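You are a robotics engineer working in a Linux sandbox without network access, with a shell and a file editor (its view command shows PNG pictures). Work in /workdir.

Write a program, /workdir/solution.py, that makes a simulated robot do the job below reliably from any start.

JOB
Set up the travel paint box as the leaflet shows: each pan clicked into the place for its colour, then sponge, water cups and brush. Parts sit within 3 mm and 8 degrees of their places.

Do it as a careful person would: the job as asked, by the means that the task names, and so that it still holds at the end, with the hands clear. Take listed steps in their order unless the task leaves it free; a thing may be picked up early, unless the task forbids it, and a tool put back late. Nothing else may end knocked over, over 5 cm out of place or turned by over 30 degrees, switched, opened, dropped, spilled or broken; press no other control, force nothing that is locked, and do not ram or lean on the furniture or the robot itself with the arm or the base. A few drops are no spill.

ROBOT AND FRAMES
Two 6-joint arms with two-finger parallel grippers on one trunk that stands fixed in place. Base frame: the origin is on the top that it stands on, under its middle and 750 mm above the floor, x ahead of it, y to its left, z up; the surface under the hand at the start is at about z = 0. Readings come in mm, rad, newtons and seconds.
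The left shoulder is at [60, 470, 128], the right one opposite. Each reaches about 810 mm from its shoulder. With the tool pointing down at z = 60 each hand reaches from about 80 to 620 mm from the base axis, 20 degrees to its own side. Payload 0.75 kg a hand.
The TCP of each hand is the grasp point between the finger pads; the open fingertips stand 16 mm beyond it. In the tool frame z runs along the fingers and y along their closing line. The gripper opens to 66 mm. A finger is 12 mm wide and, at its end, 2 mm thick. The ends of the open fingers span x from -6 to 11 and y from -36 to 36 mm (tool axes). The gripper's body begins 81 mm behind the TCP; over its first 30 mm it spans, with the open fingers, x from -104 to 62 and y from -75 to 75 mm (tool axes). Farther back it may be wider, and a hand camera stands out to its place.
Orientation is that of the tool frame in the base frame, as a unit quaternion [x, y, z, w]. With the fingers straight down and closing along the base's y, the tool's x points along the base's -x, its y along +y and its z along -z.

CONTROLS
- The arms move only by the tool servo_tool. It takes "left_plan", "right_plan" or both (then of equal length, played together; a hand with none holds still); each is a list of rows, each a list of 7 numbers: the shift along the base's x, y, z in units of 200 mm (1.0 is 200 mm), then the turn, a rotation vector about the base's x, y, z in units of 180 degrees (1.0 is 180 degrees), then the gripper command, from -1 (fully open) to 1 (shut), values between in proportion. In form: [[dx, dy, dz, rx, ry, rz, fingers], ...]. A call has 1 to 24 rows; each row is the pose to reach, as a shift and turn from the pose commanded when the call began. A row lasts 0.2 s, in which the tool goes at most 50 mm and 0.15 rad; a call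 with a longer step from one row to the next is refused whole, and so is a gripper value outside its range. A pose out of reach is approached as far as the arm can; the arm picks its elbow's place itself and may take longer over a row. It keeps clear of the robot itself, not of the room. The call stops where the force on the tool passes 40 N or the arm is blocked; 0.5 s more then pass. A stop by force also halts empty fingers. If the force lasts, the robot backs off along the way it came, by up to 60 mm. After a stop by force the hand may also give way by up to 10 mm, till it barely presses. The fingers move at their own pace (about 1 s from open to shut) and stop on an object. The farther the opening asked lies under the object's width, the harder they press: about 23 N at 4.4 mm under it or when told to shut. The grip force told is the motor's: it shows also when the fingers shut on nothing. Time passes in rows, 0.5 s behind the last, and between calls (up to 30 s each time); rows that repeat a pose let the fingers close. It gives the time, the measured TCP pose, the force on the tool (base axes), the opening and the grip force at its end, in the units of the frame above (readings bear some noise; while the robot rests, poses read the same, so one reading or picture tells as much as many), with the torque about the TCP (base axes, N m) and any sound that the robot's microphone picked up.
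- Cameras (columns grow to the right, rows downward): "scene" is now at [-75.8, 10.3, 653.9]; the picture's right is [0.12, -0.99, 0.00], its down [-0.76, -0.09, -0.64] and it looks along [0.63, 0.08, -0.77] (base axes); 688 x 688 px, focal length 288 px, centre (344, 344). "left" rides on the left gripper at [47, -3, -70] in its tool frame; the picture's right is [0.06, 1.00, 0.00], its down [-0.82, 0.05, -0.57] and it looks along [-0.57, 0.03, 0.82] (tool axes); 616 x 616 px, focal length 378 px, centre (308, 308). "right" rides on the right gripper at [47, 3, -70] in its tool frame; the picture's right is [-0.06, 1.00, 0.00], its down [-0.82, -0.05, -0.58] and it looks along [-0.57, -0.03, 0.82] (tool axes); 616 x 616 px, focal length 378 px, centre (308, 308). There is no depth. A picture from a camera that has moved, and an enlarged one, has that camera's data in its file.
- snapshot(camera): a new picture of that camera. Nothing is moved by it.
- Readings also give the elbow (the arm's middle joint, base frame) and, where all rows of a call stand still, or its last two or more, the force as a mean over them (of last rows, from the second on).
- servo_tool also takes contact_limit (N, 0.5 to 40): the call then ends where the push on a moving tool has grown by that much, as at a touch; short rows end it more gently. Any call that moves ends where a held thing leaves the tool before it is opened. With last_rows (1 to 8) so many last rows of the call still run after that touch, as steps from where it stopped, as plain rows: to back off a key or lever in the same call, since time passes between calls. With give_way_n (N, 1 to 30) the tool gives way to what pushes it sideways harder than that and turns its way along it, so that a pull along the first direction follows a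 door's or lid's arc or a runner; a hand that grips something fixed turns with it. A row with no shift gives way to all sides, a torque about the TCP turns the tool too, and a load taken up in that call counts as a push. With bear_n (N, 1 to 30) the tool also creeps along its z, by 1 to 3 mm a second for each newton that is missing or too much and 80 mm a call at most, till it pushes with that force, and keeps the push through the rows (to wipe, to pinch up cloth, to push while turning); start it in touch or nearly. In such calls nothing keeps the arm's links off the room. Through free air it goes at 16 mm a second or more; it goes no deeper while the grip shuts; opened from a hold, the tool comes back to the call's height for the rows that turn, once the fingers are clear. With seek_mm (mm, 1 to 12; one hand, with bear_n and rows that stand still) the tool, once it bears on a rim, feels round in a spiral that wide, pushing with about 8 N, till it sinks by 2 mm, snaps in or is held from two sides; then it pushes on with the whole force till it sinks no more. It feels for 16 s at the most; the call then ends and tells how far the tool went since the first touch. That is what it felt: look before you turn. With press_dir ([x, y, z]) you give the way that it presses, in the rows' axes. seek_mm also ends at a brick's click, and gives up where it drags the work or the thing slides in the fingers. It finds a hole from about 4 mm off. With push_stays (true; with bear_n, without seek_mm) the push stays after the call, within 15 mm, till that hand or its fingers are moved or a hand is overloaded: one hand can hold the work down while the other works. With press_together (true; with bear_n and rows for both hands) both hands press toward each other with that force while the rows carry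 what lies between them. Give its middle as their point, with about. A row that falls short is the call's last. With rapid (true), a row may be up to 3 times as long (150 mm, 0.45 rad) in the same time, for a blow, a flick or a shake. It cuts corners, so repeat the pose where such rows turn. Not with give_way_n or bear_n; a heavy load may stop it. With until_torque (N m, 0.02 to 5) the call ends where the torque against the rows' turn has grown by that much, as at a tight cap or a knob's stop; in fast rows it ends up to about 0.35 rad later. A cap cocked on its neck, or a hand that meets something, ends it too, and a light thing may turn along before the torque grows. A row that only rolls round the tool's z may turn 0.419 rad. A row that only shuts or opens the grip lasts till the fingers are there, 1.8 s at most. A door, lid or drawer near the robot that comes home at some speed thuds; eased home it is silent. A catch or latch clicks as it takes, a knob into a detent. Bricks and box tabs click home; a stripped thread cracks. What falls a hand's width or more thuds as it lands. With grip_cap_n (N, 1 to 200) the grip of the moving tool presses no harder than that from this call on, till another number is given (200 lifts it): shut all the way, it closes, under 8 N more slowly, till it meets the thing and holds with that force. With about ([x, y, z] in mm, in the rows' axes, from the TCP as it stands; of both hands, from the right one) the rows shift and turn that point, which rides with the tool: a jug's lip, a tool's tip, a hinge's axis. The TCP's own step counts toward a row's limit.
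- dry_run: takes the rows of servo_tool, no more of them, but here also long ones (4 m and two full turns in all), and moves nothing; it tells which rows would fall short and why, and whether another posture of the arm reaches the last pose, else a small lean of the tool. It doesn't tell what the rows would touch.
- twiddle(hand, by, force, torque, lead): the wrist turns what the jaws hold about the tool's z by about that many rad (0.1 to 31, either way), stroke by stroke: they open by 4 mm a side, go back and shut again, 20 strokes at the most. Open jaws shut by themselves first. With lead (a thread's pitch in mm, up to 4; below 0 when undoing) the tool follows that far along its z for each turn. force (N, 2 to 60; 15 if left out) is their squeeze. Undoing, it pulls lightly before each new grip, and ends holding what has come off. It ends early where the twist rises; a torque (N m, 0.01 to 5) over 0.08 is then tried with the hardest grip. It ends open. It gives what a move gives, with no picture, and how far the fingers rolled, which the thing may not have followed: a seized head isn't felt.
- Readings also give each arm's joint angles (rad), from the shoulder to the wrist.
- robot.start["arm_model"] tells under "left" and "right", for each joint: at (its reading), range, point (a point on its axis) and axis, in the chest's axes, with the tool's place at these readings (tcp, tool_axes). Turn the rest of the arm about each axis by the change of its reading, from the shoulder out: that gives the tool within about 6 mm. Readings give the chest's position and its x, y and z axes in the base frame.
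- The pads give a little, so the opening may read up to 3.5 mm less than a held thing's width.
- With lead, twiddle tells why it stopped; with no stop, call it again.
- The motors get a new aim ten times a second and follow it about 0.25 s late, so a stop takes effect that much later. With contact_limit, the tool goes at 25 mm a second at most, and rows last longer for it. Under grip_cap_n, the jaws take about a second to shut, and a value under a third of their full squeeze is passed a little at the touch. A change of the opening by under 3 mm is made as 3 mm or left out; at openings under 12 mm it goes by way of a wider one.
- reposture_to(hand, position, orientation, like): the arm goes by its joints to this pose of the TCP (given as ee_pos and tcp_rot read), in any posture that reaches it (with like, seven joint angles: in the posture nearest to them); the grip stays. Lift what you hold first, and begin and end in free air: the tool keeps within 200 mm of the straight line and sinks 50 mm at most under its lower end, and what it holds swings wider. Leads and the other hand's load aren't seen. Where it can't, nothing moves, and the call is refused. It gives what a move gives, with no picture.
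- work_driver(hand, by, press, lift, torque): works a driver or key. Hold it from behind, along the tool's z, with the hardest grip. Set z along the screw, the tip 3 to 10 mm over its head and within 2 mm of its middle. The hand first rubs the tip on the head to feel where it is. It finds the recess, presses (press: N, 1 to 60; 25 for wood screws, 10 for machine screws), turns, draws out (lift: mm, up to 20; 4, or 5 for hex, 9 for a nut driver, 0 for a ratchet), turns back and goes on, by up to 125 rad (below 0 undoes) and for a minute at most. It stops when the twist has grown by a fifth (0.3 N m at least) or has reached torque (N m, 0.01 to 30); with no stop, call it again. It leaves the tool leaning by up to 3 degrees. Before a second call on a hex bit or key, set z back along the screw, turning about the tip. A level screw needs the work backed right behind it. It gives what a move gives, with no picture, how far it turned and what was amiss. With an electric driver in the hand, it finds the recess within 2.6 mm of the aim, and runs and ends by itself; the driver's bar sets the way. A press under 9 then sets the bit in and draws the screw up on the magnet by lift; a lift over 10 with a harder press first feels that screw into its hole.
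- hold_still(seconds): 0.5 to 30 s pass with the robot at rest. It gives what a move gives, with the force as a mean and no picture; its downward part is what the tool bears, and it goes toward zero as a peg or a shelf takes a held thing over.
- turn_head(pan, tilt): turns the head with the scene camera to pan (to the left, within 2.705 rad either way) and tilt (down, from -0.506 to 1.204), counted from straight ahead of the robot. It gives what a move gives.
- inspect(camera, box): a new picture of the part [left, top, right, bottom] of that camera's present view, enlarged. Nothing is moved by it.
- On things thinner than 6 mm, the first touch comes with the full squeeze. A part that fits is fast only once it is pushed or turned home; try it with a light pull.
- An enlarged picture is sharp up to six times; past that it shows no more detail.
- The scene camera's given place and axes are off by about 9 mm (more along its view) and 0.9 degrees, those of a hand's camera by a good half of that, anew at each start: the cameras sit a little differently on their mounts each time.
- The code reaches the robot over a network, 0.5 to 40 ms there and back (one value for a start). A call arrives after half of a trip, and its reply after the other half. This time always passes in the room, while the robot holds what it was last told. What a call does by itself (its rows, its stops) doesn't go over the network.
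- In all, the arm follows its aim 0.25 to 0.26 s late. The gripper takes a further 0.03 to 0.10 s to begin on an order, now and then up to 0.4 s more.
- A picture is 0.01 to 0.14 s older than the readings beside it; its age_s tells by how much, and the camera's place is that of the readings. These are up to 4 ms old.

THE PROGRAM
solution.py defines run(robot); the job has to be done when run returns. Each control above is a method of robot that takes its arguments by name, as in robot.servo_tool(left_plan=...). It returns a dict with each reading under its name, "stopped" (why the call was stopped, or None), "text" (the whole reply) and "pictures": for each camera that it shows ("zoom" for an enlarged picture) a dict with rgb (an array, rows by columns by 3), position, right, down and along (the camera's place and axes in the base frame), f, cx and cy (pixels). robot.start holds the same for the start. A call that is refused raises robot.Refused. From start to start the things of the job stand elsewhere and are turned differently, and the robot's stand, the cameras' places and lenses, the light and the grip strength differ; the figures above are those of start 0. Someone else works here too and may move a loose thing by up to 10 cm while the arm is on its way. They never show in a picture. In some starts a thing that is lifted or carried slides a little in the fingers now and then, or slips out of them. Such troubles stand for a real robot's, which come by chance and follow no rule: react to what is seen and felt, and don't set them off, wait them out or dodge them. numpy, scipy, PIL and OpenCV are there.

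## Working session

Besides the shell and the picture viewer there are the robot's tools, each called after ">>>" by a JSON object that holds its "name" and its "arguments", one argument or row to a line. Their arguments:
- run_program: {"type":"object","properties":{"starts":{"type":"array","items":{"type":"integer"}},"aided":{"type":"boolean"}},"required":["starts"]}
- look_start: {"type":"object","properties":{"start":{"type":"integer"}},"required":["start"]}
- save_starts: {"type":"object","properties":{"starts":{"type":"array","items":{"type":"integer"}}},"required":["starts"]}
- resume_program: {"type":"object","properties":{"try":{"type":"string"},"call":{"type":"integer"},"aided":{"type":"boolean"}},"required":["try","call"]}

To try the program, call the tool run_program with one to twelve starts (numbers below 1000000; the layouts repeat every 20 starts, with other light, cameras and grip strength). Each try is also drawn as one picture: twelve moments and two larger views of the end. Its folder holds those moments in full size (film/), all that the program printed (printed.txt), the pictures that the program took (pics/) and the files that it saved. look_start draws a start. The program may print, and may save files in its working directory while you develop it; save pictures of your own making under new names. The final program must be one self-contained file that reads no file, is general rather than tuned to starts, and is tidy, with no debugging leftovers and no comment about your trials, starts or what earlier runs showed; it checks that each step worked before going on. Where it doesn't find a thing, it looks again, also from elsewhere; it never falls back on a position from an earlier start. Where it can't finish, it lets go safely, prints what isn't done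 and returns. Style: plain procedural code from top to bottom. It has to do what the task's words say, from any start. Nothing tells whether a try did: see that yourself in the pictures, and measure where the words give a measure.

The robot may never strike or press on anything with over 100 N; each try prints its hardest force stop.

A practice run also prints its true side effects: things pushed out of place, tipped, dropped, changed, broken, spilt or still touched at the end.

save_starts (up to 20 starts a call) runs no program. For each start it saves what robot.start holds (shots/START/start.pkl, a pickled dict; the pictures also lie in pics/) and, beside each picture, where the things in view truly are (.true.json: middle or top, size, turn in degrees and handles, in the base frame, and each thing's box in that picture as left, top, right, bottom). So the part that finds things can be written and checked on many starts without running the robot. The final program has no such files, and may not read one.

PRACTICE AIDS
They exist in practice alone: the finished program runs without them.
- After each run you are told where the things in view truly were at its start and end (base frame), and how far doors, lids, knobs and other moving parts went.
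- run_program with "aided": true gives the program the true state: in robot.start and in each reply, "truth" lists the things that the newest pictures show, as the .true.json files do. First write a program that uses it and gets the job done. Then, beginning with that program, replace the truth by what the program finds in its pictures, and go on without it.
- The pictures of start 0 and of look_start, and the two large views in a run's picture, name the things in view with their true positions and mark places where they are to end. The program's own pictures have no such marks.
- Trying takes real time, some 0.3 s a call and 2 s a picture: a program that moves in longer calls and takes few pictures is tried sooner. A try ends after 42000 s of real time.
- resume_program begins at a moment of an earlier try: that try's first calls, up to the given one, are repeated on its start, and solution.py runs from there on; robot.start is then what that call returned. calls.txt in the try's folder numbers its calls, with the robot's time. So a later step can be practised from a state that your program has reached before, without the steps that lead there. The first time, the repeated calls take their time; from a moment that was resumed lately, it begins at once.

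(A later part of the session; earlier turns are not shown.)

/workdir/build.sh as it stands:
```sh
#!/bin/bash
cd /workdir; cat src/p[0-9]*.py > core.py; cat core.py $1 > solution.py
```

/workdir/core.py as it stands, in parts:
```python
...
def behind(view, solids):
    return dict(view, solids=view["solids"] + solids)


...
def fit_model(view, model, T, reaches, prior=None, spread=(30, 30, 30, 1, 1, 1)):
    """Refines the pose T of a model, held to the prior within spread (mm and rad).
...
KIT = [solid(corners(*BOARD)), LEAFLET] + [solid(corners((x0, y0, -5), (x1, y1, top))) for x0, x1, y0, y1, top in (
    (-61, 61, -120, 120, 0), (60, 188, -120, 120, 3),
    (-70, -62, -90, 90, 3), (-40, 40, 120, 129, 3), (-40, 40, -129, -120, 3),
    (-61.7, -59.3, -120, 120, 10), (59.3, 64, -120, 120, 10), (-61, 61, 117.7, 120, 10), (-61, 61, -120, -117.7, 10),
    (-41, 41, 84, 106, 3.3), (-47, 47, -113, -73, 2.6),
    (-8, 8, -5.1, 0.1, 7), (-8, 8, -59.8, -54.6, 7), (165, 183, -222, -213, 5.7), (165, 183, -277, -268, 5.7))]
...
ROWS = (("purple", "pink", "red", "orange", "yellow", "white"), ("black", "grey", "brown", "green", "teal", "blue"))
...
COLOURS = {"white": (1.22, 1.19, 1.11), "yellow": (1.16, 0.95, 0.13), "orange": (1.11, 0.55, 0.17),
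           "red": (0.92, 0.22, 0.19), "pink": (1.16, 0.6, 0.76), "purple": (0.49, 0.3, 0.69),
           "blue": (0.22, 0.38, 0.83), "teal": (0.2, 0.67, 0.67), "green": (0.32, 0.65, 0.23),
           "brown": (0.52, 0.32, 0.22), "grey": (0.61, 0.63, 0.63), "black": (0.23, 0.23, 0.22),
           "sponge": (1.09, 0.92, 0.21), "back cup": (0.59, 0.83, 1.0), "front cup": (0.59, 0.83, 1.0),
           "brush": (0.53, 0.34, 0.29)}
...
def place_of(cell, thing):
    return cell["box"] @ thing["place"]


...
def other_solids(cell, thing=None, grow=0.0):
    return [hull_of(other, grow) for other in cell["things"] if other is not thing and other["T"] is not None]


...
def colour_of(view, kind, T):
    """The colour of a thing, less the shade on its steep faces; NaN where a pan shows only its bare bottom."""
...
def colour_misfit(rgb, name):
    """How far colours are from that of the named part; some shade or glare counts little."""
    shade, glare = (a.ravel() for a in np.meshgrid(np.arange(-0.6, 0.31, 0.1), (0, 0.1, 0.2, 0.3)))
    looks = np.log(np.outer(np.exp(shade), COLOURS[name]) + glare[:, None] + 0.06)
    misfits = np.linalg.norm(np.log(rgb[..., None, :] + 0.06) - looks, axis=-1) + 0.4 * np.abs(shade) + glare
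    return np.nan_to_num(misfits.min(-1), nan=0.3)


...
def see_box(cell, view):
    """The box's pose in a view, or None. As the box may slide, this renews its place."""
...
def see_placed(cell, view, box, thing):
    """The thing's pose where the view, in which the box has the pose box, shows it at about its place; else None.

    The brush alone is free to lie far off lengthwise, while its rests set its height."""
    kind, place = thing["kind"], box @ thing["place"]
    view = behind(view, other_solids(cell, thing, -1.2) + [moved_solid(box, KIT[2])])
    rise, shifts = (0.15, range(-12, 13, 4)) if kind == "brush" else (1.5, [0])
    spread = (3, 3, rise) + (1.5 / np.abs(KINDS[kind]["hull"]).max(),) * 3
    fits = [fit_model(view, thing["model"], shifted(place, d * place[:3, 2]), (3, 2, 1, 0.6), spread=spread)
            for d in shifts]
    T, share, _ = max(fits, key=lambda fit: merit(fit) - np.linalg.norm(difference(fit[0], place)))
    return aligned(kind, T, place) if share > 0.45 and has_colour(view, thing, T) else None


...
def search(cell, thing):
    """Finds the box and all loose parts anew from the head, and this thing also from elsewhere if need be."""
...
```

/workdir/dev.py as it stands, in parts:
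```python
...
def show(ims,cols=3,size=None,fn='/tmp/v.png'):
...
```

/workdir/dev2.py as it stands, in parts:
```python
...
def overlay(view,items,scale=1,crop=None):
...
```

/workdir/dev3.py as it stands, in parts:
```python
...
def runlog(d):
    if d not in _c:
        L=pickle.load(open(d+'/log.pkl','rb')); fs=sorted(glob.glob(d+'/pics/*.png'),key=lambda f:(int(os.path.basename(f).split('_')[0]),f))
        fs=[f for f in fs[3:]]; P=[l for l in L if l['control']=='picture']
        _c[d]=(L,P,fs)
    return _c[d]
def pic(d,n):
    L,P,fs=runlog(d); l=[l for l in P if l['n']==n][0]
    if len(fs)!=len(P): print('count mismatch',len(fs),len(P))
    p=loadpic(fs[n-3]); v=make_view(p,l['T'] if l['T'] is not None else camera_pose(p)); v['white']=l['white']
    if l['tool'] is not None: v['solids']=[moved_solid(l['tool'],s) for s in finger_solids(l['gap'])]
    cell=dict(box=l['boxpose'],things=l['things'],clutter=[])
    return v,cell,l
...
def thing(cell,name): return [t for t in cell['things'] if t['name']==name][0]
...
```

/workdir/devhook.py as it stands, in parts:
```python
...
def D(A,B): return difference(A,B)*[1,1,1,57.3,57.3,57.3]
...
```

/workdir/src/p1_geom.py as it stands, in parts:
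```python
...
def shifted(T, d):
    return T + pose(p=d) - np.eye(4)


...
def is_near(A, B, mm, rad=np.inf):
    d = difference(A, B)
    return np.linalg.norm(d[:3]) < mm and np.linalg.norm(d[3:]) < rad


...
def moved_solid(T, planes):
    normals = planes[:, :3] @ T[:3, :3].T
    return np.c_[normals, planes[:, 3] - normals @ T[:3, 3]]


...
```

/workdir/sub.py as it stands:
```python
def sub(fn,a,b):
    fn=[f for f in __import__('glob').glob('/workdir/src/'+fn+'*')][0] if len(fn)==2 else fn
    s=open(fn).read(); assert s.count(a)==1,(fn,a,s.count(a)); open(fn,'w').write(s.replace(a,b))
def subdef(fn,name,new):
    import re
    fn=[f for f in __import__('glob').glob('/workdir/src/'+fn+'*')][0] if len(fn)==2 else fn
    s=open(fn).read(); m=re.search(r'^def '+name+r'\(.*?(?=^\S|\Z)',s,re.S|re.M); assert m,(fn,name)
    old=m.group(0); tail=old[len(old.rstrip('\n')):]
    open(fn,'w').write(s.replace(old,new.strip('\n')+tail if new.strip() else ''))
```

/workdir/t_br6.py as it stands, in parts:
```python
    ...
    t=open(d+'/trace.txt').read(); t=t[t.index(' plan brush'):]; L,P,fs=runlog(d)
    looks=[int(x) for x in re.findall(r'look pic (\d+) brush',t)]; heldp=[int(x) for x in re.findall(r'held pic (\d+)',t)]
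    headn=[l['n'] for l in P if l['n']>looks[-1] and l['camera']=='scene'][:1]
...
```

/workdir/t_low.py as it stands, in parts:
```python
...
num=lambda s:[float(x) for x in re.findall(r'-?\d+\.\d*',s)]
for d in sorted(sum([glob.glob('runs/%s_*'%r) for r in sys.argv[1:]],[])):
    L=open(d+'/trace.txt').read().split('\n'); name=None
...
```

```bash
cd /workdir && show(){ echo "=== $1 $2"; awk -v n="$2" '$0~"plan "n{f=1} f{print} $0~"INSTALL "n{exit}' runs/$1/trace.txt | grep -v "travel\|clutter\| gap [0-9.]* ->\| plan " | sed 's/  */ /g' | cut -c1-130 | sed -n "$3"; }; show 021_start66 green 9,45p; show 021_start69 purple 1,70p;  show 021_start100 green 1,22p
```

```text
=== 021_start66 green
 look pic 109 green moved [ 0.4 -0.6 -0. -0.2 -0.3 -0.8] at [126.1 -27.1 6.1] tilt 0 share 0.92 len 181 col 0.17
 look pic 110 green moved [ 0.8 -0.2 0.2 0.3 0.2 -0.1] at [126.9 -27.2 6.3] tilt 0 share 0.93 len 239 col 0.26
 move True [ 0.5 0.3 1. 0.1 0.1 -0.1] F [ 0.4 -1.5 0.6] z 23
 move True [ 0.5 0.3 -0.6 0.1 0.1 0.3] F [ 0.3 -0.5 -2.8] z 48
 PICK green left w30 o43 tilt 0>0 final gap 29.1
 held pic 111 [ 0. -0.2 -0.9 0.4 -0.2 0. ] share 0.83 len 198 gap 29.1
 box [-0.2 -0.2 0.6 -0.3 -0.2 0.1] share 0.74 len 1664
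 move True [ 0.1 -0. -0.6 0.1 0. 0. ] F [0.5 0.1 1.7] z 48
 held pic 112 [-0. -0.2 -0.7 0.2 -0. -0. ] share 0.97 len 198 gap 29.1
 box [ 0. -0.4 0.4 -0.5 -0.4 -0. ] share 0.77 len 1613
 stop at -1.5
 move True [ 0.3 -1.5 4.8 -0.1 -0.1 -0.3] F [-0.2 1.6 13.8] z 36
 move True [-0.4 -0.6 0.5 -0.1 -0. 0.4] F [ 0.5 0. -2. ] z 48
 held pic 113 [-0. -0.2 -0.9 0.3 -0.7 -0.1] share 0.97 len 198 gap 29.1
 box [ 0.3 -1.3 0.3 -0.4 -0.4 0.1] share 0.77 len 1638
 stop at -1.5
 move True [ 0.4 -0. 2.6 0. -0.2 -0. ] F [ 0.6 -0.6 9.9] z 36
 move True [-0.3 -0. 0.9 -0.1 -0.1 0. ] F [-0.8 1.2 -2.3] z 74
 box [-0.2 0.2 0.3 -0.3 -0.4 -0.2] share 0.78 len 1940
 seated? green True [ 0.3 -0. 1.3 1.3 0.7 0. ] share 0.90 len 211 col 0.16
 look pic 114 green SEATED
 box [-0. -0. 0.5 -0.2 -0.2 0.1] share 0.75 len 1589
 seated? green False [0.4 0.9 1.2 6.8 0.3 0. ] share 0.75 len 187 col 0.16
 look pic 115 green moved [ 0.4 -0.1 1.6 1.1 0.5 0.1] at [264.5 106.2 22.6] tilt 1 share 0.95 len 213 col 0.14
 CLICK green False
 box [ 0.4 -0.1 0.6 -0.3 -0.3 -0.1] share 0.78 len 2017
 seated? green True [ 0.3 -0.1 1.1 1.2 0.6 0.1] share 0.88 len 211 col 0.16
 look pic 116 green SEATED
 move True [ 0.6 0.7 -0.7 0. 0.1 0. ] F [ 1.1 -1.2 1.7] z 38
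 move True [ 0.3 0.6 -1.1 0. 0.1 0. ] F [ 0.3 0.3 -2.4] z 63
 PICK green left w30 o43 tilt 0>0 final gap 29.2
 held pic 117 [ 0.1 -0.1 -1.3 0.1 0.7 -0.2] share 0.89 len 209 gap 29.2
 box [-0.1 0.1 0.4 -0.3 -0.3 0. ] share 0.74 len 1658
 move True [-0.2 0. 0.4 0.4 0.2 0.1] F [ 1.7 -0.5 1.9] z 46
 held pic 118 [ 0.1 -0.1 -1.4 0.1 0.8 -0.2] share 0.96 len 209 gap 29.2
 box [-0.1 -0.2 0.2 -0.4 -0.3 -0. ] share 0.77 len 1577
 stop at 0.0
=== 021_start69 purple
 look pic 30 purple moved [ 1.2 0.8 -0.8 -0.6 -0.4 0.2] at [ 218.9 -180.4 18.4] tilt 0 share 0.89 len 214 col 0.17
 move True [-0.5 -0.4 -1.7 0.1 0.1 0.2] F [-0.1 0.3 1.8] z 37
 move True [0.9 0.5 0.3 0.2 0.1 0.1] F [-0.3 -0.2 -2. ] z 62
 PICK purple right w19 o32 tilt 0>0 final gap 18.1
 held pic 31 [-0.2 0.1 -0.5 -0.2 -0.1 0.2] share 0.88 len 157 gap 18.1
 box [-0.4 -0.1 1. 0.1 -0.3 -0.1] share 0.79 len 779
 move True [-0.8 0.2 -1.7 -0.2 -0.1 -0. ] F [0.1 0.4 1.6] z 49
 held pic 32 [-0.3 0.1 -0. -0.1 0.3 0.2] share 0.84 len 163 gap 18.1
 box [ 0.1 0.1 0.9 0. -0.4 -0. ] share 0.72 len 645
 stop at -1.5
 move True [-0.8 0.4 2.4 0.2 -0.4 -0. ] F [1.6 0.4 8.1] z 38
 move True [-2.4 0.9 -0.2 -0.2 0. -0.1] F [ 0.2 0.2 -2.9] z 73
 box [-0.1 0.1 1. 0. -0.4 0.1] share 0.75 len 826
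 seated? purple False [-1. 0.2 1.2 -0.3 8.9 0. ] share 0.84 len 207 col 0.14
 look pic 33 purple moved [-0.4 -0.1 0.5 -0.5 9.6 0.1] at [317.2 -65. 23.5] tilt 9 share 0.84 len 176 col 0.14
 box [ 0.2 -0. 1.3 0. -0.3 -0.1] share 0.66 len 760
 seated? purple False [-1. 0.2 1. -0.9 7.1 -0.3] share 0.84 len 181 col 0.23
 look pic 34 purple moved [ 0.1 -0.1 0.2 -0.2 -0.4 0.1] at [317.4 -65.1 23.7] tilt 8 share 0.84 len 178 col 0.20
 CLICK purple False
 box [ 0.1 -0.1 0.4 -0. -0.4 -0. ] share 0.79 len 865
 seated? purple False [-1.2 0.2 1.2 0.1 9.3 0.1] share 0.89 len 214 col 0.14
 look pic 35 purple moved [-0. -0.1 -0.8 0.6 0.7 -0.2] at [317.3 -65.2 23. ] tilt 9 share 0.89 len 182 col 0.14
 move True [ 0.4 -0.1 -0. 0.1 -0.1 0. ] F [1.2 1.1 1.1] z 41
 move True [ 2. -0.3 -1.2 -0.2 -0.1 -0.1] F [-0.5 0.8 -3.6] z 66
 PICK purple right w19 o32 tilt 9>0 final gap 18.1
 held pic 36 [-0.1 0.1 -0.9 -0.2 0.1 0.1] share 0.88 len 158 gap 18.1
 box [-0.2 -0. 0.7 0.1 -0.3 0. ] share 0.79 len 779
 move True [-0.3 0.1 -1.8 -0.2 0.2 0.1] F [-0.1 0.7 1.6] z 50
 held pic 37 [-0.2 0.1 -0.7 -0.2 0.3 0.2] share 0.85 len 158 gap 18.1
 box [-0.2 -0.2 0.9 0.1 -0.3 0. ] share 0.71 len 654
 stop at -1.5
 move True [-0.6 -0.5 2.8 0. -0.3 0.1] F [ 1.5 -0.2 7.1] z 39
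 move True [-0.4 1. 0.1 -0. -0.1 -0.1] F [-0.3 0.7 -2.3] z 74
 box [ 0.3 0.3 0.9 0.1 -0.5 0. ] share 0.77 len 830
 seated? purple False [-1.1 -0.2 1.5 0.2 9.1 0.5] share 0.86 len 210 col 0.13
 look pic 38 purple moved [-0.2 0.4 0.4 0.2 9.5 0.5] at [317.4 -65.5 23.6] tilt 9 share 0.86 len 178 col 0.13
 box [-0.2 -0.3 1.2 -0.1 -0.5 -0.1] share 0.69 len 767
 seated? purple False [-0.9 -0. 0.6 -0.6 7.6 0.4] share 0.87 len 172 col 0.21
 look pic 39 purple moved [-0.1 -0.2 -0.2 -0.8 -0.3 0.2] at [317.3 -65.7 23.4] tilt 8 share 0.85 len 178 col 0.21
 CLICK purple False
 box [ 0. 0.1 0.6 0.1 -0.3 0.1] share 0.79 len 889
 seated? purple False [-1.1 -0.3 1.3 -0. 9.1 0.5] share 0.90 len 214 col 0.11
 look pic 40 purple moved [ 0. -0.1 -0.3 0.5 0.4 -0.2] at [317.3 -65.8 23.1] tilt 9 share 0.90 len 182 col 0.11
 move True [-0.2 -0.5 -0.3 0.1 -0.2 0.1] F [ 0.1 -0.2 2.2] z 41
 move True [ 0.6 -0.4 0.3 -0.3 0.1 -0.2] F [ 0. -0.6 -1.9] z 66
 PICK purple right w19 o32 tilt 9>0 final gap 18.1
 held pic 41 [-0.6 0.1 -2.3 -0.8 0. -0. ] share 0.89 len 160 gap 18.1
 box [ 0.1 -0.6 0.9 0.1 -0.3 -0.1] share 0.78 len 779
 move True [-0.2 -0. -0.4 0. -0.1 -0.1] F [0.4 1.3 1.7] z 48
 held pic 42 [-0.7 0.1 -2.2 -0.7 0.2 0. ] share 0.85 len 157 gap 18.1
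 box [-0. 0.1 1. -0. -0.4 0.1] share 0.71 len 646
 stop at -1.5
 move True [ 0.6 0.6 0.8 -0.1 0.1 -0.2] F [ 0.6 -1.1 8.2] z 37
 move True [ 1. 0. 0.3 0.1 -0. -0.1] F [ 1.2 0.2 -3.3] z 71
 box [ 0. -0.4 0.6 0.1 -0.3 -0. ] share 0.74 len 838
 seated? purple True [ 0.4 0.5 0.4 -0. 1.1 0. ] share 0.93 len 195 col 0.18
 look pic 43 purple SEATED
 box [-0.1 0.2 1.7 -0. -0.6 -0.2] share 0.69 len 782
 seated? purple True [ 0.6 0.5 0.1 -0.7 0.5 0.1] share 0.91 len 171 col 0.22
 look pic 44 purple SEATED
 move True [-0.5 1. 0.4 0. 0.2 0.2] F [0.9 0.3 7.3] z 45
 !! call 107 t=233 stopped None heard snap
 push 14 True F [ 1.2 1.3 14.9] [-0.4 -0.4 -1.5 0.1 -0.1 -0.2]
 move True [-1.5 0.7 -1.2 0.1 0.1 0.1] F [-0.1 0.6 -3.1] z 70
 CLICK purple True
== INSTALL purple True cpu 7 real 304
=== 021_start100 green
 look pic 103 green moved [ 1.8 0.5 -0.4 0. -0.1 -0.2] at [209.6 1.6 18.7] tilt 0 share 0.95 len 239 col 0.19
 move True [-1.1 0.2 0.2 0.2 0.1 -0.2] F [ 0.6 -1.3 1.9] z 38
 move True [-0.9 0.5 -1.2 0.2 0.1 -0.2] F [-0.2 1.2 -3.1] z 63
 PICK green left w30 o37 tilt 0>0 final gap 29.2
 held pic 104 [ 0.2 0. -0.5 0.1 -0.4 -0.1] share 0.89 len 200 gap 29.2
 box [-0.1 -0.3 0.3 -0.5 -0.3 -0.1] share 0.74 len 1665
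 move True [ 1.6 -0.4 -1.1 -0.3 0.2 0. ] F [ 1.4 -0.7 1.4] z 50
 held pic 105 [ 0.3 -0.1 -0.6 -0.1 -0.2 -0.2] share 0.96 len 200 gap 29.2
 box [-0. 0.2 0.3 -0.6 -0.3 -0. ] share 0.76 len 1503
 stop at -1.5
 move True [ 1.1 -1. 2.9 -0.2 -0.1 0.1] F [ 1.7 0.2 12.4] z 38
 move True [-1.3 0.3 0.4 -0. -0. 0. ] F [ 0.2 0.3 -2.7] z 76
 box [ 0.7 -1. -0. -0.5 -0.4 0. ] share 0.77 len 1908
 seated? green True [ 0.3 0.1 1.4 1.1 0. -0.4] share 0.91 len 212 col 0.14
 look pic 106 green SEATED
 box [ 0.4 0.1 0.2 -0.4 -0.3 0. ] share 0.75 len 1462
 seated? green False [ 0.4 1. 1.2 6.7 -0.1 -0.6] share 0.71 len 182 col 0.16
 look pic 107 green moved [ 0.7 0.2 1.9 1.2 0.5 -0.6] at [275.9 106.5 22.5] tilt 1 share 0.91 len 209 col 0.33
 CLICK green False
 box [-0.1 -0. 0.5 -0.5 -0.4 0.1] share 0.76 len 2033
 seated? green True [ 0.3 0. 1.3 1.1 0.1 -0.4] share 0.91 len 211 col 0.17
 look pic 108 green SEATED
```

```bash
cd /workdir && cat > tmp_a.py <<'EOF'
from sub import *
sub('p9','''    The brush alone is free to lie far off lengthwise, while its rests set its height."""''',
'''    A part may stand a little high; the brush may lie far off lengthwise, while its rests set its height."""''')
sub('p9','''if kind == "brush" else (1.5, [0])''','''if kind == "brush" else (1.5, (0, 0.8, 1.6))''')
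EOF
python tmp_a.py; ./build.sh devhook.py; cat > t_seat.py <<'EOF'
from dev3 import *
import re,sys
for d in sorted(sum([glob.glob('runs/%s_*'%r) for r in sys.argv[1:]],[])):
    if d[-8:] in('_start65','_start80'): continue
    tr=open(d+'/trace.txt').read().split('\n')
    for i,l in enumerate(tr):
        m=re.match(r'\s+seated\? (.*?) (True|False) (\[.*\])',l)
        if not m or m.group(1)=='brush': continue
        k=re.search(r'look pic (\d+)',tr[i+1])
        if not k: 
            if m.group(2)=='False': print(d[-3:],'HEAD',l)
            continue
        if m.group(2)=='True' and np.random.rand()>0.25: continue
        n=int(k.group(1)); v,cell,lg=pic(d,n); th=thing(cell,m.group(1)); box=see_box(cell,v)
        T=see_placed(cell,v,box,th); P=box@th['place']; ok=T is not None and is_near(T,P,2.3,.1)
        if not(ok and m.group(2)=='True'): print(d[-3:],n,m.group(1),m.group(2),re.sub(' +',' ',m.group(3)),'->',ok,None if T is None else D(T,P).round(1))
EOF
export OMP_NUM_THREADS=1 OPENBLAS_NUM_THREADS=1; timeout 560 python t_seat.py 019 020 021
```

```text
t51 95 teal True [0.2 0. 1.1 0.9 0.2 0. ] -> False None
t55 69 black False [-1.6 0.4 1.8 -0.3 8.6 -0.2] -> False [-1.6  0.4  1.8 -0.3  8.6 -0.2]
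t55 70 black False [-1.6 0.5 1.7 0.8 7.5 -0.3] -> False [-1.6  0.5  1.7  0.8  7.5 -0.3]
t55 71 black False [-1.6 0.3 2. -0. 8.6 -0.3] -> False [-1.7  0.3  2.1 -0.   8.7 -0.3]
t58 HEAD       seated? green False [-1.1  1.2 -0.2 -2.2  4.9 -1.9] share 0.28 len 165 col 0.81
t58 HEAD       seated? green False [-1.6 -0.4 -0.4  1.1 11.1  1.4] share 0.25 len 160 col 0.73
t58 HEAD       seated? green False [-1.8  1.1 -0.4 -3.2 12.1 -1.5] share 0.33 len 171 col 0.75
t58 HEAD       seated? green False [-1.8  1.1 -0.4 -3.4 12.1 -1.8] share 0.33 len 171 col 0.76
t60 87 black False [-1.4 -0.2 1.4 0.6 6.9 0.8] -> False [-1.3 -0.2  1.4  0.8  6.8  0.8]
t60 88 black False [-1.2 -0.3 1.3 -0.1 8. 0.8] -> False [-1.2 -0.3  1.3 -0.1  8.   0.8]
100 107 green False [ 0.4 1. 1.2 6.7 -0.1 -0.6] -> True [ 0.3  0.   1.3  0.8  0.3 -0.6]
t64 105 green False [0.3 0.9 1.4 6.7 0.6 0.1] -> True [0.3 0.  1.4 1.1 0.7 0. ]
t66 73 pink True [ 0.3 0.6 1.4 0.7 -0.7 -0. ] -> False [ 0.3  1.2  2.   2.7 -1.2  0.3]
t66 115 green False [0.4 0.9 1.2 6.8 0.3 0. ] -> True [ 0.4 -0.1  1.1  0.9  0.4 -0. ]
t66 119 green False [ 0.3 0.8 1.2 6.4 0. -0. ] -> True [ 0.3 -0.1  1.3  1.1 -0.3  0. ]
t66 120 green False [ 0.3 0.8 1. 6.3 0.4 -0.4] -> True [ 0.3 -0.1  1.2  0.9  0.7 -0.5]
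t66 124 green False [ 0.3 0.7 0.9 6.3 0.4 -0.5] -> True [ 0.3 -0.2  1.2  1.1  0.3 -0.5]
t66 125 green False [ 0.4 0.7 0.8 6.2 0.4 -0.6] -> True [ 0.4 -0.2  0.9  0.8 -0.1 -0.5]
t66 129 green False [0.2 0.7 1.1 6.4 0.4 0.5] -> True [ 0.3 -0.1  1.3  1.2  0.1  0.4]
t66 130 green False [0.3 0.8 1. 6.5 0.5 0.2] -> True [ 0.3 -0.2  1.   0.9  0.2  0.1]
t66 135 green False [0.3 0.3 0.6 5.7 0.4 0.4] -> True [ 0.3 -0.3  1.   0.9 -0.1  0.3]
t66 140 green False [ 0.3 0.6 1. 6.2 0.5 -0.2] -> True [ 0.3 -0.3  1.1  0.9 -0.2 -0. ]
t66 145 green False [ 0.1 0.3 0.7 5.8 0.4 -0. ] -> True [ 0.2 -0.3  1.1  1.   0.1 -0. ]
t66 150 green False [ 0.2 0.5 0.8 6.1 0.5 -0.2] -> True [ 0.3 -0.3  1.   0.9 -0.3  0. ]
t67 103 sponge False [-0.1 0.3 2.3 0.7 -0.3 0.1] -> False [-0.1  0.3  2.3  0.7 -0.3  0.1]
t68 84 grey False [ 0.4 0.6 1. 5.9 -0.3 -0.2] -> True [ 0.4 -0.2  1.2  0.7 -0.1 -0.3]
t69 33 purple False [-1. 0.2 1.2 -0.3 8.9 0. ] -> False [-1.   0.2  1.2 -0.3  8.9  0. ]
t69 34 purple False [-1. 0.2 1. -0.9 7.1 -0.3] -> False [-1.   0.1  1.3 -0.8  7.7 -0.1]
t69 35 purple False [-1.2 0.2 1.2 0.1 9.3 0.1] -> False [-1.2  0.2  1.2  0.1  9.3  0.1]
t69 38 purple False [-1.1 -0.2 1.5 0.2 9.1 0.5] -> False [-1.1 -0.2  1.5  0.2  9.1  0.5]
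t69 39 purple False [-0.9 -0. 0.6 -0.6 7.6 0.4] -> False [-0.9 -0.   0.6 -0.6  7.6  0.4]
t69 40 purple False [-1.1 -0.3 1.3 -0. 9.1 0.5] -> False [-1.1 -0.3  1.3 -0.   9.1  0.5]
```

```bash
cd /workdir && cat > tmp_b.py <<'EOF'
from dev3 import *
d='runs/019_start51'
v,cell,lg=pic(d,95); th=thing(cell,'teal'); box=see_box(cell,v); place=box@th['place']
view = behind(v, other_solids(cell, th, -1.2) + [moved_solid(box, KIT[2])])
for dz in (0,.8,1.6):
    T,s,l=fit_model(view, th["model"], shifted(place, dz * place[:3, 2]), (3, 2, 1, 0.6), spread=(3,3,1.5,.1,.1,.1))
    c=colour_of(view,'pan',T); print(D(T,place),s,l,c,[(n,round(float(colour_misfit(c,n)),2)) for n in('teal','blue','green','grey','black')])
show([overlay(v,[(th['model'],T,(255,0,0))],2)])
EOF
export OMP_NUM_THREADS=1; python tmp_b.py; grep -B3 -A3 "look pic 95 " runs/019_start51/trace.txt | cut -c1-140; grep -h "seated?.*True" runs/02[01]*/trace.txt | awk '{print $NF, $2}' | sort -n | tail -12 | tr '\n' ';'; grep -B12 -A12 "seated.*False" runs/021_start72/trace.txt | grep "seated\|CHECK\|INSTALL" | tail -22 | cut -c1-130
```

```text
[0.21 0.05 1.11 0.92 0.16 0.04] 0.9394713838088822 178.9789986250608 [0.47 0.7  0.71] [('teal', 0.49), ('blue', 0.6), ('green', 0.7), ('grey', 0.29), ('black', 0.7)]
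[0.22 0.07 1.16 0.93 0.1  0.06] 0.9403713879306205 178.96857829740017 [0.47 0.7  0.71] [('teal', 0.49), ('blue', 0.6), ('green', 0.7), ('grey', 0.29), ('black', 0.7)]
[ 0.24  0.09  1.22  0.96 -0.16  0.15] 0.9418963039105047 178.95015643300238 [0.47 0.7  0.71] [('teal', 0.49), ('blue', 0.6), ('green', 0.7), ('grey', 0.29), ('black', 0.7)]
        travel left True [ 1.7  0.5  0.2 -0.  -0.1  0.2]
      box [-0.9 -0.9  0.8 -0.4 -0.5 -0.2] share 0.75 len 1218
      seated? teal True [0.2 0.  1.1 0.9 0.2 0. ] share 0.94 len 179 col 0.49
    look pic 95 teal SEATED
        move True [ 0.8 -1.2  1.7  0.1 -0.1 -0.2] F [ 0.9 -1.   8.6] z 43
      !! call 314 t=709 stopped None heard snap
        push 14 True F [ 2.  -3.  20.6] [-0.1  0.6 -1.  -0.2 -0.2 -0. ]
0.39 yellow;0.40 yellow;0.41 orange;0.41 yellow;0.42 blue;0.42 teal;0.42 teal;0.42 yellow;0.46 red;0.47 yellow;0.51 orange;0.52 yellow;      seated? pink True [-0.4  0.   0.2  0.1  4.2 -0.2] share 0.71 len 161 col 0.08
      seated? orange True [ 0.2  0.1 -0.1 -0.2  3.8 -0.2] share 0.73 len 161 col 0.22
      seated? white True [ 0.1  0.2 -0.2 -0.   2.3 -0.3] share 0.94 len 129 col 0.10
      seated? black True [-0.4 -0.1 -0.4 -0.3  2.   0.2] share 0.91 len 164 col 0.06
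      seated? brown True [-1.  -0.1  1.3 -0.4  0.1 -0.1] share 0.92 len 190 col 0.08
      seated? teal True [-0.7  0.1  0.6  0.6  1.7  0.3] share 0.86 len 164 col 0.07
      seated? grey True [-0.9 -0.1  0.5 -0.4  1.3 -0.2] share 0.84 len 164 col 0.02
      seated? green True [-0.8  0.1  1.2  1.7  0.3  0.2] share 0.83 len 189 col 0.06
      seated? blue True [-0.3  0.1  0.6  0.9  0.1 -0.2] share 0.91 len 165 col 0.09
      seated? sponge True [-0.3 -0.1 -0.   0.6 -0.3  0.2] share 0.94 len 106 col 0.09
      seated? back cup True [ 0.2  0.2  0.1  0.4  0.3 -0. ] share 0.95 len 167 col 0.08
      seated? front cup True [-0.3  0.3  0.1  0.4  0.1  0. ] share 0.94 len 167 col 0.09
      seated? brush False [ 0.4  1.9 -0.   0.5  0.   0.4] share 0.71 len 302 col 0.21
== CHECK clicks 12 loose 0
```

View /tmp/v.png

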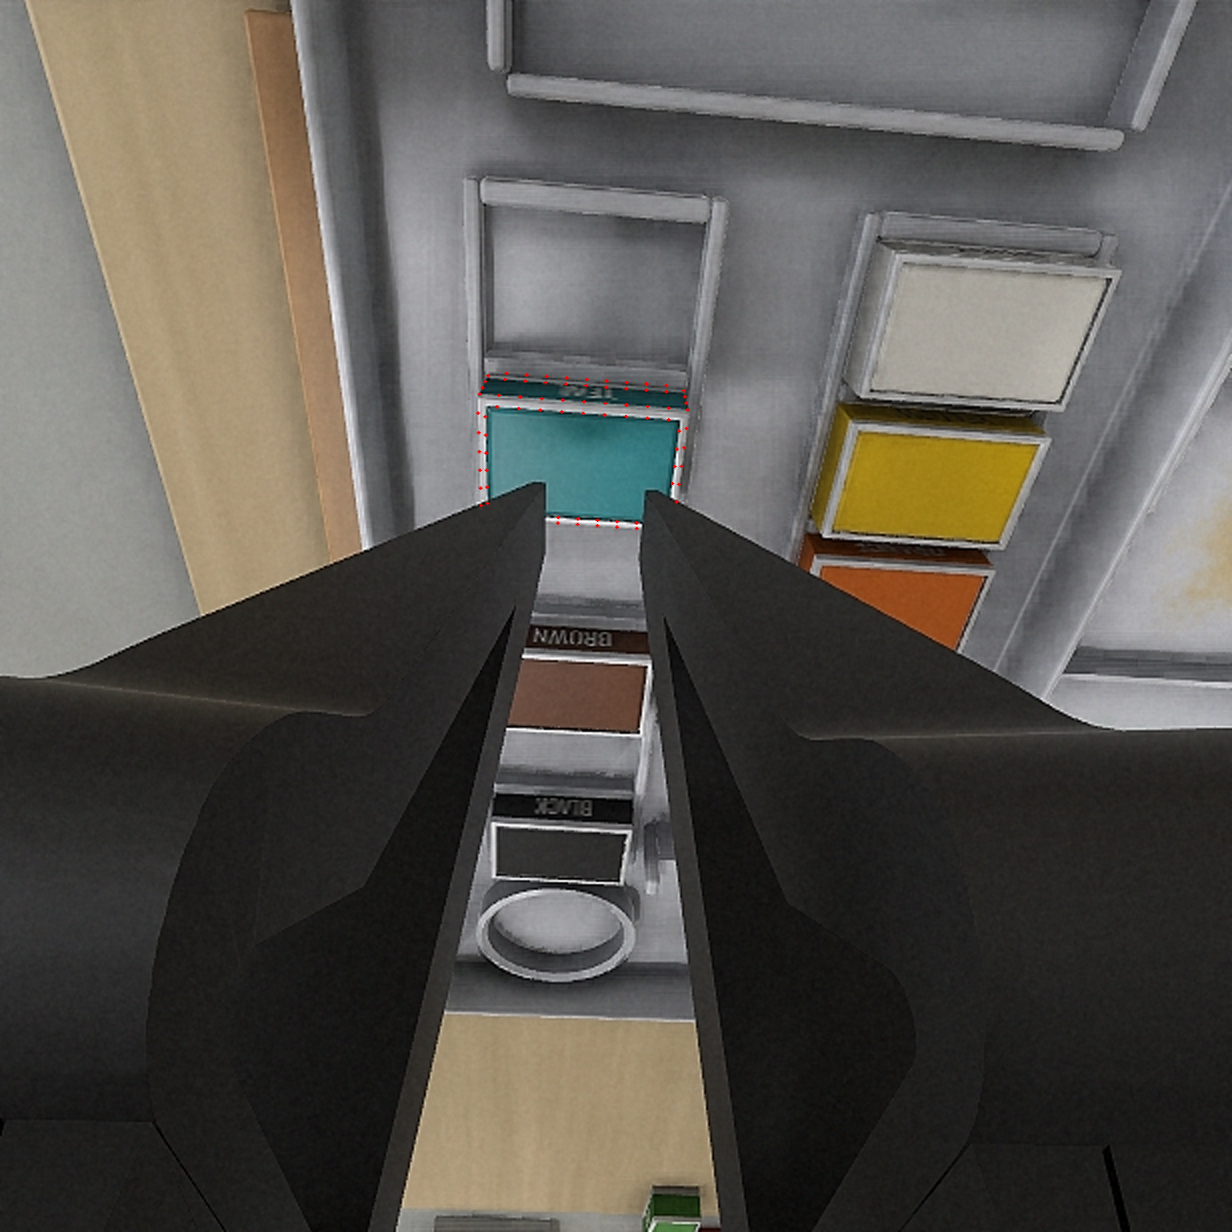

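```bash
cd /workdir && cat > t_col.py <<'EOF'
from dev3 import *
import re,sys
out=[]
names=[n for r in ROWS for n in r]
for d in sorted(sum([glob.glob('runs/%s_*'%r) for r in sys.argv[1:]],[])):
    if d[-8:] in('_start65','_start80'): continue
    L,P,fs=runlog(d); by={l['n']:l for l in P}
    for l in open(d+'/trace.txt'):
        m=re.match(r'\s+look pic (\d+) (\w+) (SEATED|moved)',l)
        if not m or m.group(2) not in names: continue
        n=int(m.group(1))
        if n+1 not in by: continue
        v,cell,lg=pic(d,n); th=thing(cell,m.group(2)); T=[t for t in by[n+1]['things'] if t['name']==th['name']][0]['T']
        if T is None: continue
        if m.group(3)=='moved':
            at=np.array([float(x) for x in re.search(r'at \[(.*?)\]',l).group(1).split()])
            if np.abs(at-T[:3,3]).max()>0.2: continue
        elif np.linalg.norm(T[:3,3]-place_of(cell,th)[:3,3])>4: continue
        c=colour_of(behind(v,other_solids(cell,th,-1.2)),'pan',T)
        if not np.isnan(c).any(): out.append((d[-3:],n,th['name'],m.group(3),c))
pickle.dump(out,open('/tmp/col.pkl','wb')); print(len(out))
EOF
export OMP_NUM_THREADS=1 OPENBLAS_NUM_THREADS=1; timeout 560 python t_col.py 019 020 021
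cat > t_col2.py <<'EOF'
from core import *
import pickle,collections
np.set_printoptions(linewidth=200,suppress=True,precision=2)
out=pickle.load(open('/tmp/col.pkl','rb')); names=[n for r in ROWS for n in r]
C=np.array([o[4] for o in out]); own=np.array([names.index(o[2]) for o in out])
def mis(rgb,name,ws,wg):
    shade, glare = (a.ravel() for a in np.meshgrid(np.arange(-0.6, 0.31, 0.1), (0, 0.1, 0.2, 0.3)))
    looks = np.log(np.outer(np.exp(shade), COLOURS[name]) + glare[:, None] + 0.06)
    return (np.linalg.norm(np.log(rgb[..., None, :] + 0.06) - looks, axis=-1) + ws * np.abs(shade) + wg*glare).min(-1)
for ws,wg in((.4,1),(.4,.6),(.3,.6),(.3,.4)):
    M=np.array([mis(C,n,ws,wg) for n in names]).T; ex=M-M.min(1,keepdims=True); e=ex[np.arange(len(C)),own]
    print(ws,wg,'worst true',[(out[i][0],out[i][1],out[i][2],names[M[i].argmin()],round(float(e[i]),2)) for i in np.argsort(-e)[:7]])
    for th in(.15,.2,.25,.3):
        fa=(ex<th)&(M<.8); fa[np.arange(len(C)),own]=False
        print('    margin',th,'false accepts',fa.sum(),collections.Counter((names[own[i]],names[j]) for i,j in zip(*np.nonzero(fa))).most_common(6))
EOF
python t_col2.py
```

```text
1206
0.4 1 worst true [('t59', 73, 'black', 'grey', 0.3), ('t67', 41, 'red', 'pink', 0.29), ('t73', 98, 'green', 'grey', 0.29), ('t68', 42, 'red', 'brown', 0.24), ('100', 87, 'black', 'grey', 0.22), ('t61', 40, 'red', 'pink', 0.2), ('t71', 72, 'white', 'grey', 0.19)]
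    margin 0.15 false accepts 159 [(('yellow', 'orange'), 35), (('white', 'grey'), 30), (('red', 'brown'), 10), (('orange', 'brown'), 10), (('black', 'grey'), 8), (('orange', 'red'), 7)]
    margin 0.2 false accepts 234 [(('yellow', 'orange'), 50), (('white', 'grey'), 35), (('red', 'brown'), 16), (('grey', 'white'), 14), (('orange', 'brown'), 13), (('orange', 'red'), 10)]
    margin 0.25 false accepts 366 [(('yellow', 'orange'), 61), (('white', 'grey'), 49), (('grey', 'white'), 38), (('red', 'brown'), 19), (('orange', 'brown'), 17), (('teal', 'blue'), 16)]
    margin 0.3 false accepts 506 [(('yellow', 'orange'), 67), (('white', 'grey'), 53), (('grey', 'white'), 47), (('teal', 'blue'), 30), (('brown', 'black'), 24), (('white', 'pink'), 23)]
0.4 0.6 worst true [('t73', 98, 'green', 'grey', 0.2), ('t67', 41, 'red', 'pink', 0.19), ('t71', 72, 'white', 'grey', 0.19), ('t59', 73, 'black', 'grey', 0.18), ('t68', 42, 'red', 'brown', 0.18), ('t60', 78, 'white', 'grey', 0.15), ('100', 87, 'black', 'grey', 0.11)]
    margin 0.15 false accepts 146 [(('white', 'grey'), 34), (('yellow', 'orange'), 29), (('red', 'brown'), 9), (('orange', 'brown'), 8), (('orange', 'red'), 7), (('black', 'grey'), 7)]
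    margin 0.2 false accepts 244 [(('white', 'grey'), 50), (('yellow', 'orange'), 43), (('grey', 'black'), 16), (('red', 'brown'), 13), (('grey', 'white'), 13), (('orange', 'brown'), 12)]
    margin 0.25 false accepts 386 [(('white', 'grey'), 61), (('yellow', 'orange'), 55), (('grey', 'white'), 38), (('grey', 'black'), 21), (('red', 'brown'), 18), (('brown', 'black'), 17)]
    margin 0.3 false accepts 559 [(('white', 'grey'), 81), (('yellow', 'orange'), 64), (('grey', 'white'), 47), (('grey', 'black'), 36), (('teal', 'blue'), 28), (('white', 'pink'), 27)]
0.3 0.6 worst true [('t67', 41, 'red', 'pink', 0.2), ('t73', 98, 'green', 'grey', 0.19), ('t59', 73, 'black', 'grey', 0.17), ('t71', 72, 'white', 'grey', 0.13), ('t68', 42, 'red', 'brown', 0.13), ('100', 87, 'black', 'grey', 0.12), ('t98', 109, 'green', 'grey', 0.09)]
    margin 0.15 false accepts 158 [(('white', 'grey'), 36), (('yellow', 'orange'), 28), (('grey', 'white'), 11), (('red', 'brown'), 9), (('black', 'grey'), 8), (('orange', 'brown'), 7)]
    margin 0.2 false accepts 270 [(('white', 'grey'), 52), (('yellow', 'orange'), 42), (('grey', 'white'), 35), (('grey', 'black'), 19), (('red', 'brown'), 13), (('black', 'grey'), 12)]
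    margin 0.25 false accepts 409 [(('white', 'grey'), 74), (('yellow', 'orange'), 58), (('grey', 'white'), 54), (('grey', 'black'), 29), (('red', 'brown'), 17), (('orange', 'brown'), 16)]
    margin 0.3 false accepts 577 [(('white', 'grey'), 89), (('grey', 'white'), 75), (('yellow', 'orange'), 65), (('grey', 'black'), 40), (('brown', 'black'), 25), (('red', 'brown'), 21)]
0.3 0.4 worst true [('t67', 41, 'red', 'pink', 0.14), ('t73', 98, 'green', 'grey', 0.13), ('t71', 72, 'white', 'grey', 0.13), ('t59', 73, 'black', 'grey', 0.11), ('t68', 42, 'red', 'brown', 0.09), ('t60', 78, 'white', 'grey', 0.09), ('t68', 64, 'white', 'grey', 0.07)]
    margin 0.15 false accepts 171 [(('white', 'grey'), 52), (('yellow', 'orange'), 27), (('grey', 'black'), 21), (('red', 'brown'), 9), (('black', 'grey'), 8), (('orange', 'brown'), 7)]
    margin 0.2 false accepts 290 [(('white', 'grey'), 70), (('yellow', 'orange'), 38), (('grey', 'black'), 35), (('grey', 'white'), 35), (('orange', 'red'), 9), (('orange', 'brown'), 9)]
    margin 0.25 false accepts 448 [(('white', 'grey'), 93), (('yellow', 'orange'), 54), (('grey', 'white'), 54), (('grey', 'black'), 44), (('red', 'brown'), 16), (('brown', 'black'), 16)]
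    margin 0.3 false accepts 666 [(('white', 'grey'), 115), (('grey', 'white'), 75), (('grey', 'black'), 67), (('yellow', 'orange'), 63), (('brown', 'black'), 27), (('white', 'pink'), 26)]
```

```bash
cd /workdir && ls && ls src && cat build.sh && wc -l src/*.py && grep -n "2\.3\|2\.5\|glare" src/*.py
```

```text
an1.py
an2.py
an3.py
an4.py
an5.py
an6.py
boxfit0.py
boxfit1.pkl
boxfit1.py
build.sh
cal0.py
core.py
cup0.py
cup1.py
dev.py
dev2.py
dev3.py
devhook.py
devsetup.py
edit1.py
edit2.py
exp.py
exp_gather.py
fing0.py
fing1.py
lib0.py
lib1.py
pan0.py
parfit.py
pics
runs
shots
solution.py
src
src_v1
src_v2
src_v3
start0
stats.py
sub.py
summ.py
t_a.py
t_box.py
t_br.py
t_br2.py
t_br3.py
t_br4.py
t_br5.py
t_br6.py
t_br7.py
t_chk.py
t_col.py
t_col2.py
t_comp.py
t_dry.py
t_dry2.py
t_fit.py
t_low.py
t_not.py
t_ov.py
t_plan.py
t_s2.py
t_seat.py
t_sp.py
t_sp2.py
t_stop.py
t_surv.py
tmp_a.py
tmp_b.py
tr.sh
trace.txt
p1_geom.py
p2_models.py
p3_vision.py
p4_motion.py
p5_calibrate.py
p6_world.py
p7_seeing.py
p8_planning.py
p9_task.py
#!/bin/bash
cd /workdir; cat src/p[0-9]*.py > core.py; cat core.py $1 > solution.py
  143 src/p1_geom.py
  159 src/p2_models.py
  196 src/p3_vision.py
  155 src/p4_motion.py
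  117 src/p5_calibrate.py
  142 src/p6_world.py
  186 src/p7_seeing.py
  196 src/p8_planning.py
  459 src/p9_task.py
 1753 total
src/p3_vision.py:85:    slope = gaussian_filter1d(profile, edge_blur, order=1, axis=1, truncate=3) * (2.5 * edge_blur)
src/p7_seeing.py:87:    """How far colours are from that of the named part; some shade or glare counts little."""
src/p7_seeing.py:88:    shade, glare = (a.ravel() for a in np.meshgrid(np.arange(-0.6, 0.31, 0.1), (0, 0.1, 0.2, 0.3)))
src/p7_seeing.py:89:    looks = np.log(np.outer(np.exp(shade), COLOURS[name]) + glare[:, None] + 0.06)
src/p7_seeing.py:90:    misfits = np.linalg.norm(np.log(rgb[..., None, :] + 0.06) - looks, axis=-1) + 0.4 * np.abs(shade) + glare
src/p8_planning.py:26:    "pan": grasp_family(EY, 30, [(x, 0, z) for z in (0.5, 3, -2.5) for x in (0, 3, -3, 5.8, -5.8)])
src/p8_planning.py:27:    + grasp_family(EX, 19, [(0, y, z) for z in (0.5, 3, -2.5) for y in (0, 8, -8)])
src/p8_planning.py:32:    "brush": grasp_family(EX, 8.5, [(0, 0, z) for z in (-32, -22, -42, 12)], 2.5, range(55, 126, 5)),
src/p8_planning.py:150:    costs += ways["cost"][:, None] + sum(2.5 * (turned_from(T) < 0.3) for T in thing["failed"])
src/p9_task.py:97:    return T is not None and is_near(T, box @ thing["place"], 2.5, 0.1)
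src/p9_task.py:150:    thing["seated"] = T is not None and is_near(T, box @ thing["place"], 1.7 if kind == "brush" else 2.3, 0.1)
```

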